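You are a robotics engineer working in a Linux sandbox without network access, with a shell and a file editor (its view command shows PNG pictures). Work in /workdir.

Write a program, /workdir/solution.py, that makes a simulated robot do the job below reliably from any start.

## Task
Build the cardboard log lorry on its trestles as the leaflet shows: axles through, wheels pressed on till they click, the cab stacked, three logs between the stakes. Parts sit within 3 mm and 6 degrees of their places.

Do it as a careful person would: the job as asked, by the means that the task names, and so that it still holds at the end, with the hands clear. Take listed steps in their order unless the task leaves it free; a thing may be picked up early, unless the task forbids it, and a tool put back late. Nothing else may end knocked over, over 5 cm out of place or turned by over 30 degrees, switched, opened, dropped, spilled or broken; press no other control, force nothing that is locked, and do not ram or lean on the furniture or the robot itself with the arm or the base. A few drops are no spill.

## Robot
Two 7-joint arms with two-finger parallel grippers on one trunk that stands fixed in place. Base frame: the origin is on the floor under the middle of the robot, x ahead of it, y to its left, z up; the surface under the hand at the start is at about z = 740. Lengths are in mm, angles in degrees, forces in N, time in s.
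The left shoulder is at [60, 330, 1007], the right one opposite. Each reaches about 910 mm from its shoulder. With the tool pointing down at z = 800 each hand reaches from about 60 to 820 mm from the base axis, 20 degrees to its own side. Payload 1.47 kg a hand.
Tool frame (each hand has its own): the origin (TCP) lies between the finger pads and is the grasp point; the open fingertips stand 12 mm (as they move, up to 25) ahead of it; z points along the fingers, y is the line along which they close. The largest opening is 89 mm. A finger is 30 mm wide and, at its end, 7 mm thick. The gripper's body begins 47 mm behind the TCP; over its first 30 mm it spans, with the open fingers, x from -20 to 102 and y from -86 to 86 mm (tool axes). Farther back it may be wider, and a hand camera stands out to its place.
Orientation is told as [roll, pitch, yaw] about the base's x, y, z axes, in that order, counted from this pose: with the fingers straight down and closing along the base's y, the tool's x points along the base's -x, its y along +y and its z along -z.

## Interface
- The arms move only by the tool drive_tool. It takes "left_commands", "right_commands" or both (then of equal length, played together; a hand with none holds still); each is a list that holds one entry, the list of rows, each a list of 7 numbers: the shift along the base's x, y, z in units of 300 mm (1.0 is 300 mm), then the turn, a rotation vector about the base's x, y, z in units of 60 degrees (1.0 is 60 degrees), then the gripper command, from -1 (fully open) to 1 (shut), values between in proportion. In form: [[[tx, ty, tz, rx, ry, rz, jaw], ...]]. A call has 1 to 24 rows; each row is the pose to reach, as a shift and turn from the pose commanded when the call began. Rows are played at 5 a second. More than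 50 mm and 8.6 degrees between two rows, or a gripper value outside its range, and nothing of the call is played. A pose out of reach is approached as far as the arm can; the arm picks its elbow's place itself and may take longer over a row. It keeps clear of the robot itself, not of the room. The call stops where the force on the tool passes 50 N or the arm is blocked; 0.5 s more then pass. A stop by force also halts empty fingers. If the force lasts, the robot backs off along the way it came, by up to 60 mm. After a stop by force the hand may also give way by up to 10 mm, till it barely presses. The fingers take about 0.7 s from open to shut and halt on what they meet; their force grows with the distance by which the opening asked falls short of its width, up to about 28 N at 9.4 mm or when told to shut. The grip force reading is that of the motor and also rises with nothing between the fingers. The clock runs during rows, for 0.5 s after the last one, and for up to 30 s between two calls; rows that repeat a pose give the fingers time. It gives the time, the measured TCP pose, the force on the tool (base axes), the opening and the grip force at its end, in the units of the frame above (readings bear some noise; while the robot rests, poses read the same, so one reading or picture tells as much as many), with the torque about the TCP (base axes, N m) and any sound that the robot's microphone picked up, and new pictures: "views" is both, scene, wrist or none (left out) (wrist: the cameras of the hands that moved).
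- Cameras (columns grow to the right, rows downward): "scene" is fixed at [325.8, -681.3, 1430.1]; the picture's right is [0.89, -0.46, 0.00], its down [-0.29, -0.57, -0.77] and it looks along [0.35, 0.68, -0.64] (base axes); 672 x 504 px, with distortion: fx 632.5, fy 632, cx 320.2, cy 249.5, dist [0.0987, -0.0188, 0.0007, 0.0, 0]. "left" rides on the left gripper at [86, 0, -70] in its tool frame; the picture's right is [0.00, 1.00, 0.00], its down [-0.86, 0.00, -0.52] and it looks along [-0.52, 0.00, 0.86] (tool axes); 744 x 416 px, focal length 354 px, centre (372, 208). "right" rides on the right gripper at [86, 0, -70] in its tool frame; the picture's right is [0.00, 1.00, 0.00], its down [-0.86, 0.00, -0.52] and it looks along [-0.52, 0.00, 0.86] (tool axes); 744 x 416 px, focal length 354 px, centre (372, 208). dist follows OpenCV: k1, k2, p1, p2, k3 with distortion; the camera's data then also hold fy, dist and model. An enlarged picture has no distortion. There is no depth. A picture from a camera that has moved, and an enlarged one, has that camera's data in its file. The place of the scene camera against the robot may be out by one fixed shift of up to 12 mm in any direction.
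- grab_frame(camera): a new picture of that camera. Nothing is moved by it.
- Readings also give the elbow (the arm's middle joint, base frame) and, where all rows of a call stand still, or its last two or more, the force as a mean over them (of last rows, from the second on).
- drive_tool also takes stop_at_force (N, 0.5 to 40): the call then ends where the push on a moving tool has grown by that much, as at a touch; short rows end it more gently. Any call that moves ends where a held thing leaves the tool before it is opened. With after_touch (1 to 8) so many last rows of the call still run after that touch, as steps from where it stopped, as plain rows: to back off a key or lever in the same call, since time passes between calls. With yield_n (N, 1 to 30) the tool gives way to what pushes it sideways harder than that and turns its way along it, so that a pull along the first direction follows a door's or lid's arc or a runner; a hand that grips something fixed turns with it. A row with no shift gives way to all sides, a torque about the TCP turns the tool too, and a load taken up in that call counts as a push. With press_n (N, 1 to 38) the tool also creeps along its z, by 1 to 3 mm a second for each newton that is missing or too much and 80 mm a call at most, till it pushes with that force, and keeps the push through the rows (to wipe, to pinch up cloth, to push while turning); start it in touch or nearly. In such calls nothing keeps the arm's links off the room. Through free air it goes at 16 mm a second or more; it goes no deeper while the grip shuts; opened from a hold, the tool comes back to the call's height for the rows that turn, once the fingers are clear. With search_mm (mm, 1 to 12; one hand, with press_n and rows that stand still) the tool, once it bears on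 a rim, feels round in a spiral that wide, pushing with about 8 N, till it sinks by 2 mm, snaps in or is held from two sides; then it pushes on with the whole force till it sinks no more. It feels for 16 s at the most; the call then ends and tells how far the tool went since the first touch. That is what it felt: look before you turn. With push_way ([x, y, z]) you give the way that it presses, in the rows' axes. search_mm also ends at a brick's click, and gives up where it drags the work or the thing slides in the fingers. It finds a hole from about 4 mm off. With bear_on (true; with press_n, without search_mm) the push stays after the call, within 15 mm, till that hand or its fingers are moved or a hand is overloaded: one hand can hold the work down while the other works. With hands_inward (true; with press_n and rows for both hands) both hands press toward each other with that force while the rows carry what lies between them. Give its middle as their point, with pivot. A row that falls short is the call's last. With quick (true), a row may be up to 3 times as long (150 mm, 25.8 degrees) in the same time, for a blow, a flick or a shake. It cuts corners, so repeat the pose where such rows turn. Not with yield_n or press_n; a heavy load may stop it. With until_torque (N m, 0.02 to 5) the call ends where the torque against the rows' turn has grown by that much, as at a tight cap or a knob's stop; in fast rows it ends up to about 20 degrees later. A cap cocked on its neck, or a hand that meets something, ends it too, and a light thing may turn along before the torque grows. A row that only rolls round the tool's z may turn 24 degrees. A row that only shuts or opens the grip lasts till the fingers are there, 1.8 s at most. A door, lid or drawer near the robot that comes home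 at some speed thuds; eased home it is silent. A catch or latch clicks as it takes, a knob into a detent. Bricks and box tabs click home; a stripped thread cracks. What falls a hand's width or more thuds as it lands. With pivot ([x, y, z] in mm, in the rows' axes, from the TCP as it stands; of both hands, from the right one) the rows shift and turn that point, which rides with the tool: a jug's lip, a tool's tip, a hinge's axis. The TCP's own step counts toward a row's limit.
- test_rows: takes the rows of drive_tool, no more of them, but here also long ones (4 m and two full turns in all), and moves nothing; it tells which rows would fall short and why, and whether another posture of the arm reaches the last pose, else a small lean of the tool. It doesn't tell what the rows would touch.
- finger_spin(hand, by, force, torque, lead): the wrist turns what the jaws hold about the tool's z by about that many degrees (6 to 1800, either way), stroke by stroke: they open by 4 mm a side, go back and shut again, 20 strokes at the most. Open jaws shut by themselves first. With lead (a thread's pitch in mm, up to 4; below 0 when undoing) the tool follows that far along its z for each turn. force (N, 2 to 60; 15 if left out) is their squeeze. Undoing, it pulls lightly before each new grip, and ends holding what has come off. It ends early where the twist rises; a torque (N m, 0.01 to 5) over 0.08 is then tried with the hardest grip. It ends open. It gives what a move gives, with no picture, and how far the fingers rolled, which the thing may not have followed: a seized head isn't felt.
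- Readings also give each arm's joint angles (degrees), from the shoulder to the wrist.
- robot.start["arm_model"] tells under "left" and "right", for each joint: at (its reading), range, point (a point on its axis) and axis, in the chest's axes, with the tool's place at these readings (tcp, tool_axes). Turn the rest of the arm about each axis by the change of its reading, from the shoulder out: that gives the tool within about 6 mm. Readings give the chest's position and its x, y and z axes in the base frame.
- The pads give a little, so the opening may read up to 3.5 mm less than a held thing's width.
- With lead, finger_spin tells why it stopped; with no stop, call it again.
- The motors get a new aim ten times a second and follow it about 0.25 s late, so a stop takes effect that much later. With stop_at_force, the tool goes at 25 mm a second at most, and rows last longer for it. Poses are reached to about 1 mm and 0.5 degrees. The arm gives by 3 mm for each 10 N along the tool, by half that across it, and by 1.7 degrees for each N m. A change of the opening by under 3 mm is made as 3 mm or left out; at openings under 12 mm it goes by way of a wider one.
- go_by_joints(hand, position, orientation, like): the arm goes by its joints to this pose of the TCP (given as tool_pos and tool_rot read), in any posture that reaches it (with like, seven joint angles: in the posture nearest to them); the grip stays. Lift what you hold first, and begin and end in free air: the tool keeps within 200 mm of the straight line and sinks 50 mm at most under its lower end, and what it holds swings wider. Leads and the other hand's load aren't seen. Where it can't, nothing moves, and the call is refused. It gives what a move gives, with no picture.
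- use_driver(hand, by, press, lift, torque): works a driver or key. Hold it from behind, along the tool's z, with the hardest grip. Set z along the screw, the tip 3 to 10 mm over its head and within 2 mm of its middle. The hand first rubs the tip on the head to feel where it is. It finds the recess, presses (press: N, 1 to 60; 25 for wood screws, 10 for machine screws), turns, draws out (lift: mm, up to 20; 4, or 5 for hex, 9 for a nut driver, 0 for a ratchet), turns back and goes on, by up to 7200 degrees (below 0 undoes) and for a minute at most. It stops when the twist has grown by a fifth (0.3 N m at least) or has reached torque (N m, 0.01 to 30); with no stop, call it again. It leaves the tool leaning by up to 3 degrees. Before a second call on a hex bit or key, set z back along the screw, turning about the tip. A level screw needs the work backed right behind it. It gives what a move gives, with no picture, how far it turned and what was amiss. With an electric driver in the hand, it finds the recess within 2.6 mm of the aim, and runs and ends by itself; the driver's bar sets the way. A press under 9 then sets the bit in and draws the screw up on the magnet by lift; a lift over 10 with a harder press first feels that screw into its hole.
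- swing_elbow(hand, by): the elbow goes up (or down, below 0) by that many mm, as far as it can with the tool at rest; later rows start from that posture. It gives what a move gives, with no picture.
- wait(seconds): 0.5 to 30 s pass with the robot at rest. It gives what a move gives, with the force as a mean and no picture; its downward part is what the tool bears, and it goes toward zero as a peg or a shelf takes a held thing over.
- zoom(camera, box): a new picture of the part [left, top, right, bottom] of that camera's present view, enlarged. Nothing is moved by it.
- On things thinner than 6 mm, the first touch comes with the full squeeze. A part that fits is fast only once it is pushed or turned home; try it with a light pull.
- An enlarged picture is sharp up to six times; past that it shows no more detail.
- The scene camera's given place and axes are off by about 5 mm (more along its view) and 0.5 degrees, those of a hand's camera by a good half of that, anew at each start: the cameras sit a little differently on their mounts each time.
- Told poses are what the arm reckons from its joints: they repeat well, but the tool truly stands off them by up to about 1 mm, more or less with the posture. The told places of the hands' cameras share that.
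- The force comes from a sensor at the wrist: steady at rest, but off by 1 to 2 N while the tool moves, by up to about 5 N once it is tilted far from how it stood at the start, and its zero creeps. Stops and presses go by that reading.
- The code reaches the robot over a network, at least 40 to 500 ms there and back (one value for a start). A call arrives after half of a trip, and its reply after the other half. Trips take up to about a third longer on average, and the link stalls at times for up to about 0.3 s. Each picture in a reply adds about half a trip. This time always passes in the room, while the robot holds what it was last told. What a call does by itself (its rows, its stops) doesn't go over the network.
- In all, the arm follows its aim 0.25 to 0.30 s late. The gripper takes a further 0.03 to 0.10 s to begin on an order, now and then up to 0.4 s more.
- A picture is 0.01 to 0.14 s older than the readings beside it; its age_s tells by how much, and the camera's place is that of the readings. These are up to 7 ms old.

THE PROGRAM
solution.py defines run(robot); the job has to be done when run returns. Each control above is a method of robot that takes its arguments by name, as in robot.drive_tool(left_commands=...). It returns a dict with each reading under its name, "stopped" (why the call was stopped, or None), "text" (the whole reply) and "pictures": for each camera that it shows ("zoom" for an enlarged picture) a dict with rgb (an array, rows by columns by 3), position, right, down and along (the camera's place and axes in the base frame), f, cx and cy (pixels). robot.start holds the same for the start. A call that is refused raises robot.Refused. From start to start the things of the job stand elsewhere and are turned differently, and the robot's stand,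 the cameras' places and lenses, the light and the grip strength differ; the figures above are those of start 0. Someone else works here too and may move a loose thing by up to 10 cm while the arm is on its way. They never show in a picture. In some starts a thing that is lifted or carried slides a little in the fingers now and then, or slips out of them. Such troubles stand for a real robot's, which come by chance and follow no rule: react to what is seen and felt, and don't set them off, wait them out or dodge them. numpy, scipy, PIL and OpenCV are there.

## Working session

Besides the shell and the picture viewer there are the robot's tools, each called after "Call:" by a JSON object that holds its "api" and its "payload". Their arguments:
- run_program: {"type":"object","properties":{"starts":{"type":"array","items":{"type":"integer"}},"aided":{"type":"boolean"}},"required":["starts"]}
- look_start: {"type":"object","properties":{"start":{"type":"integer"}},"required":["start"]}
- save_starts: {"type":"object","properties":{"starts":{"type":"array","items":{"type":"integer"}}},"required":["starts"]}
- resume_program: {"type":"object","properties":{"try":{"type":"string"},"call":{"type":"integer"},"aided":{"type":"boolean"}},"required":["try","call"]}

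Start 0 reads:
t: 0.0
left_tool_pos: [362.8, 147.3, 1114.0]
left_tool_rot: [0.0, 0.0, 0.0]
left_contact_force: [0.0, 0.0, 0.0]
left_ft_torque: [0.0, 0.0, 0.0]
left_grip_width: 88.9
left_grasp_force: 0.0
left_joint angles: [60.8, -25.7, -22.2, 115.3, -9.4, 88.7, -139.1]
left_elbow: [37.2, 412.1, 1292.1]
right_tool_pos: [431.5, -243.4, 1104.8]
right_tool_rot: [0.0, 0.0, 0.1]
right_contact_force: [0.0, 0.0, 0.0]
right_ft_torque: [0.0, 0.0, 0.0]
right_grip_width: 88.9
right_grasp_force: 0.1
right_joint angles: [92.0, -41.2, -52.5, 110.8, -31.7, 96.2, -136.3]
right_elbow: [107.8, -496.9, 1249.0]
chest position: [-0.0, -0.1, 1007.0]
chest axes: [[1.0, 0.0004, 0.0], [-0.0004, 1.0, 0.0], [0.0, 0.0, 1.0]]
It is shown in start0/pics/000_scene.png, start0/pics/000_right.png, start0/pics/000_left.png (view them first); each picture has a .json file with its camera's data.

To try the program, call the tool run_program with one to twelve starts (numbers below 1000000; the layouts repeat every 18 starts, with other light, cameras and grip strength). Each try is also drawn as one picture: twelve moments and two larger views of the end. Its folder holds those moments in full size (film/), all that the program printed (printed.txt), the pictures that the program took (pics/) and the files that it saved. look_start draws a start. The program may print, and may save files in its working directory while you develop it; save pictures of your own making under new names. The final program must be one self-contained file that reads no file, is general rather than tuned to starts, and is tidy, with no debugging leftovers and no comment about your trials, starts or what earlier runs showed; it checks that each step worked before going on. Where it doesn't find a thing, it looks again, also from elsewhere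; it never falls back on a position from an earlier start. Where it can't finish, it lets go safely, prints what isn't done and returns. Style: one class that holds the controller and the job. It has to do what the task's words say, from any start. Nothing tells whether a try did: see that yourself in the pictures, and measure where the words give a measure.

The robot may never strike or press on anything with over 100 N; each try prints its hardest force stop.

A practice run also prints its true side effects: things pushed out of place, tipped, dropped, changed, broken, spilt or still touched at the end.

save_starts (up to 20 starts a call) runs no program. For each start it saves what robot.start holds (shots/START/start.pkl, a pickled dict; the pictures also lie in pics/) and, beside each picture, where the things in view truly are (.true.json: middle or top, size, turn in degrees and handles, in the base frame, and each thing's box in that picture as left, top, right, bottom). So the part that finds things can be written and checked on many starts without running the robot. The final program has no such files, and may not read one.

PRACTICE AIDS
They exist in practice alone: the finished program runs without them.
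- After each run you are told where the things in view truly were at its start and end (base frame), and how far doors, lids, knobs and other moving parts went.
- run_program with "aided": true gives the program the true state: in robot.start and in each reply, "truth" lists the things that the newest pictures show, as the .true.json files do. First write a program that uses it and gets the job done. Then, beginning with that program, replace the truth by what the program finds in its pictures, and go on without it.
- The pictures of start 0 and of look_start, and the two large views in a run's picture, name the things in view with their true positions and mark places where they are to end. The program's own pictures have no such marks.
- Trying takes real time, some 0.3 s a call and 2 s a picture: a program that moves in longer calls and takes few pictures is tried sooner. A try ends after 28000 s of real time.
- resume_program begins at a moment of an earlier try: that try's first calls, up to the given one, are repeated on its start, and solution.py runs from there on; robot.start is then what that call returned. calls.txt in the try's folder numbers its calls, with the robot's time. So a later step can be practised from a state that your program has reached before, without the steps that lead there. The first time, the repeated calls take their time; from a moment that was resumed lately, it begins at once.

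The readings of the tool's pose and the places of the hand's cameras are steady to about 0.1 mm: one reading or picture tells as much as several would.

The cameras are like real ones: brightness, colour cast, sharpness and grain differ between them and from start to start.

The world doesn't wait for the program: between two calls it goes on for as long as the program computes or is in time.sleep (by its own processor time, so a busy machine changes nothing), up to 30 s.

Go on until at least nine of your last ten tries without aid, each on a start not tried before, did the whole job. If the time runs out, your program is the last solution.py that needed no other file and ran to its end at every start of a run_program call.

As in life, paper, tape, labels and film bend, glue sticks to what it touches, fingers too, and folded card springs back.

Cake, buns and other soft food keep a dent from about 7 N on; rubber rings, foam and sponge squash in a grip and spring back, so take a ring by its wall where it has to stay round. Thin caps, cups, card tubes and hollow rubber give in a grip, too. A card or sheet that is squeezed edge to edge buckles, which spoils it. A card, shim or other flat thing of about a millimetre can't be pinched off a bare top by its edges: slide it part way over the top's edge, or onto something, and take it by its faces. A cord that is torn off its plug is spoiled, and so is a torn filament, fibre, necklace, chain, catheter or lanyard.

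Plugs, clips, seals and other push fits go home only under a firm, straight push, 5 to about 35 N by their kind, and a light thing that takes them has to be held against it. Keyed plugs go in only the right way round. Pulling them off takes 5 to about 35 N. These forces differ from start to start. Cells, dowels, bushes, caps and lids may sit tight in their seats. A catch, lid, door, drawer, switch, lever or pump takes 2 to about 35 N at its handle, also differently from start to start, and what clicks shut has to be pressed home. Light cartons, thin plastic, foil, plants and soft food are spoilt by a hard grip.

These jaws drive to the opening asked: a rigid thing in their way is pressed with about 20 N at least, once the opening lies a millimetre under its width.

```bash
cd /workdir; ls -laR . | head -50; cat start0/pics/*.json
```

```text
.:
total 16
drwxr-xr-x  4 agent agent 4096 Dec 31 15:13 .
drwxr-xr-x 22 root  root  4096 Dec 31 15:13 ..
drwxr-xr-x  2 agent agent 4096 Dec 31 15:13 pics
drwxr-xr-x  3 agent agent 4096 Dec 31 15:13 start0

./pics:
total 8
drwxr-xr-x 2 agent agent 4096 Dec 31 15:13 .
drwxr-xr-x 4 agent agent 4096 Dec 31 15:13 ..

./start0:
total 12
drwxr-xr-x 3 agent agent 4096 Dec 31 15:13 .
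drwxr-xr-x 4 agent agent 4096 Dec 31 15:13 ..
drwxr-xr-x 2 agent agent 4096 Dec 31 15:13 pics

./start0/pics:
total 1368
drwxr-xr-x 2 agent agent   4096 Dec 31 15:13 .
drwxr-xr-x 3 agent agent   4096 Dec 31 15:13 ..
-rw-r--r-- 1 agent agent    191 Jan  1  1970 000_left.json
-rw-r--r-- 1 agent agent 422234 Jan  1  1970 000_left.png
-rw-r--r-- 1 agent agent    193 Jan  1  1970 000_right.json
-rw-r--r-- 1 agent agent 446565 Jan  1  1970 000_right.png
-rw-r--r-- 1 agent agent    271 Jan  1  1970 000_scene.json
-rw-r--r-- 1 agent agent 503159 Jan  1  1970 000_scene.png
{"position": [277.3, 147.0, 1183.9], "right": [-0.0006, 1.0, 0.0005], "down": [0.8566, 0.0003, 0.516], "along": [0.516, 0.0007, -0.8566], "f": 353.8, "cx": 372.0, "cy": 208.0, "age_s": 0.022}{"position": [345.9, -243.8, 1174.6], "right": [-0.002, 1.0, 0.0005], "down": [0.8563, 0.0014, 0.5166], "along": [0.5166, 0.0014, -0.8563], "f": 353.8, "cx": 372.0, "cy": 208.0, "age_s": 0.029}{"position": [325.8, -681.3, 1430.1], "right": [0.8902, -0.4555, 0.0], "down": [-0.2911, -0.5688, -0.7692], "along": [0.3504, 0.6848, -0.639], "f": 632.5, "cx": 320.2, "cy": 249.5, "fy": 632.0, "dist": [0.0987, -0.0188, 0.0007, 0.0, 0], "model": "radial", "age_s": 0.028}
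```

View /workdir/start0/pics/000_scene.png

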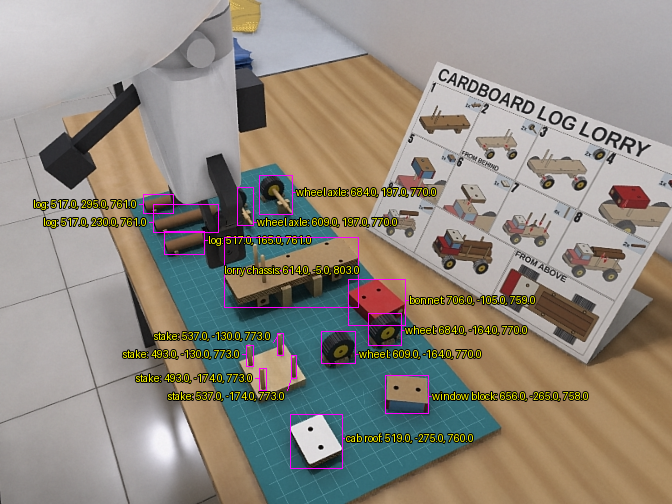

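View /workdir/start0/pics/000_right.png

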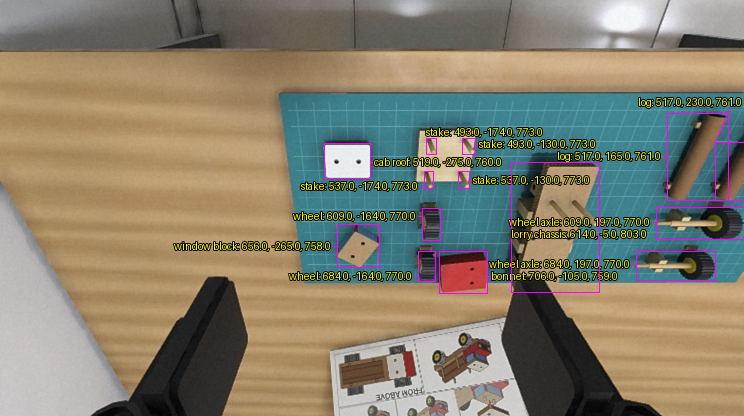

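View /workdir/start0/pics/000_left.png

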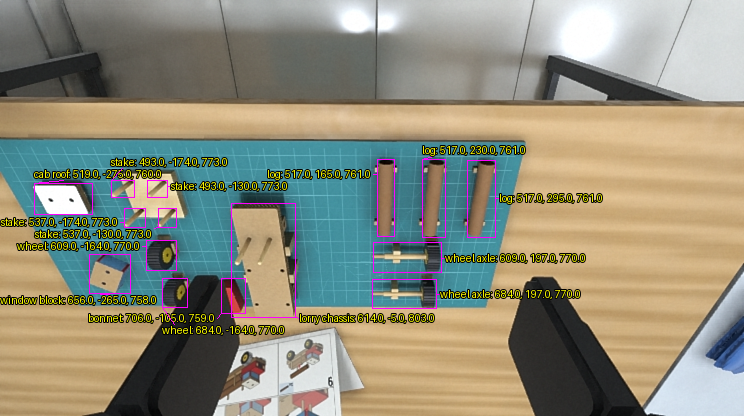

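Call:
{"api": "save_starts", "payload": {"starts": [0,1,2,3,4,5,6,7,8,9,10,11,12,13,14,15,16,17]}}

```text
shots/0: start.pkl, pics/000_scene.true.json, pics/000_right.true.json, pics/000_left.true.json
shots/1: start.pkl, pics/000_scene.true.json, pics/000_right.true.json, pics/000_left.true.json
shots/2: start.pkl, pics/000_scene.true.json, pics/000_right.true.json, pics/000_left.true.json
shots/3: start.pkl, pics/000_scene.true.json, pics/000_right.true.json, pics/000_left.true.json
shots/4: start.pkl, pics/000_scene.true.json, pics/000_right.true.json, pics/000_left.true.json
shots/5: start.pkl, pics/000_scene.true.json, pics/000_right.true.json, pics/000_left.true.json
shots/6: start.pkl, pics/000_scene.true.json, pics/000_right.true.json, pics/000_left.true.json
shots/7: start.pkl, pics/000_scene.true.json, pics/000_right.true.json, pics/000_left.true.json
shots/8: start.pkl, pics/000_scene.true.json, pics/000_right.true.json, pics/000_left.true.json
shots/9: start.pkl, pics/000_scene.true.json, pics/000_right.true.json, pics/000_left.true.json
shots/10: start.pkl, pics/000_scene.true.json, pics/000_right.true.json, pics/000_left.true.json
shots/11: start.pkl, pics/000_scene.true.json, pics/000_right.true.json, pics/000_left.true.json
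shots/12: start.pkl, pics/000_scene.true.json, pics/000_right.true.json, pics/000_left.true.json
shots/13: start.pkl, pics/000_scene.true.json, pics/000_right.true.json, pics/000_left.true.json
shots/14: start.pkl, pics/000_scene.true.json, pics/000_right.true.json, pics/000_left.true.json
shots/15: start.pkl, pics/000_scene.true.json, pics/000_right.true.json, pics/000_left.true.json
shots/16: start.pkl, pics/000_scene.true.json, pics/000_right.true.json, pics/000_left.true.json
shots/17: start.pkl, pics/000_scene.true.json, pics/000_right.true.json, pics/000_left.true.json
```

```bash
cd /workdir; ls shots shots/0 shots/0/pics; cat shots/0/pics/*scene.true.json; nproc; free -g; python3 -c "import cv2,scipy,numpy,sys;print(cv2.__version__,scipy.__version__,numpy.__version__,sys.version)"; pip list 2>/dev/null
```

```text
shots:
0
1
10
11
12
13
14
15
16
17
2
3
4
5
6
7
8
9

shots/0:
pics
start.pkl

shots/0/pics:
000_left.json
000_left.png
000_left.true.json
000_right.json
000_right.png
000_right.true.json
000_scene.json
000_scene.png
000_scene.true.json
{"time_s": 0.0, "things": [{"name": "wheel axle", "centre": [609.0, 197.0, 770.0], "size": [43.0, 43.0, 96.0], "yaw": -94.0, "tilt": 90, "foot_top_z": [748.0, 791.0], "box": [237, 187, 253, 225]}, {"name": "wheel axle", "centre": [684.0, 197.0, 770.0], "size": [43.0, 43.0, 96.0], "yaw": -94.0, "tilt": 90, "foot_top_z": [748.0, 791.0], "box": [259, 175, 292, 214]}, {"name": "bonnet", "centre": [706.0, -105.0, 759.0], "size": [56.0, 68.0, 22.0], "yaw": 8.0, "tilt": 0, "foot_top_z": [748.0, 770.0], "box": [348, 279, 405, 325]}, {"name": "window block", "centre": [656.0, -265.0, 758.0], "size": [52.0, 40.0, 20.0], "yaw": 147.0, "tilt": 0, "foot_top_z": [748.0, 768.0], "box": [385, 375, 428, 413]}, {"name": "cab roof", "centre":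 [519.0, -275.0, 760.0], "size": [56.0, 44.0, 9.0], "yaw": -90.0, "tilt": 0, "foot_top_z": [756.0, 765.0], "box": [290, 414, 342, 468]}, {"name": "stake", "centre": [537.0, -130.0, 773.0], "size": [6.0, 6.0, 50.0], "yaw": -90.0, "tilt": 0, "foot_top_z": [748.0, 798.0], "box": [277, 333, 283, 355]}, {"name": "stake", "centre": [537.0, -174.0, 773.0], "size": [6.0, 6.0, 50.0], "yaw": -90.0, "tilt": 0, "foot_top_z": [748.0, 798.0], "box": [291, 355, 296, 378]}, {"name": "stake", "centre": [493.0, -130.0, 773.0], "size": [6.0, 6.0, 50.0], "yaw": -90.0, "tilt": 0, "foot_top_z": [748.0, 798.0], "box": [246, 345, 253, 366]}, {"name": "stake", "centre": [493.0, -174.0, 773.0], "size": [6.0, 6.0, 50.0], "yaw": -90.0, "tilt": 0, "foot_top_z": [748.0, 798.0], "box": [259, 368, 266, 390]}, {"name": "log", "centre": [517.0, 295.0, 761.0], "size": [20.0, 20.0, 110.0], "yaw": -90.0, "tilt": 90, "foot_top_z": [751.0, 771.0], "box": [143, 194, 173, 213]}, {"name": "log", "centre": [517.0, 230.0, 761.0], "size": [20.0, 20.0, 110.0], "yaw": -90.0, "tilt": 90, "foot_top_z": [751.0, 771.0], "box": [153, 204, 218, 232]}, {"name": "log", "centre": [517.0, 165.0, 761.0], "size": [20.0, 20.0, 110.0], "yaw": -90.0, "tilt": 90, "foot_top_z": [751.0, 771.0], "box": [164, 231, 204, 254]}, {"name": "wheel", "centre": [609.0, -164.0, 770.0], "size": [43.0, 43.0, 18.0], "yaw": 160.0, "tilt": 90, "foot_top_z": [748.0, 791.0], "box": [321, 331, 355, 363]}, {"name": "wheel", "centre": [684.0, -164.0, 770.0], "size": [43.0, 43.0, 18.0], "yaw": 160.0, "tilt": 90, "foot_top_z": [748.0, 791.0], "box": [368, 313, 401, 345]}, {"name": "lorry chassis", "centre": [614.0, -5.0, 803.0], "size": [60.0, 200.0, 81.0], "yaw": -90.0, "tilt": 0, "foot_top_z": [762.0, 844.0], "box": [224, 237, 358, 307]}]}2
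               total        used        free      shared  buff/cache   available
Mem:               3           0           3           0           0           3
Swap:              0           0           0
4.12.0 1.16.1 2.3.5 3.13.15 (main, Aug  5 2026, 12:25:43) [GCC 15.3.0]
```

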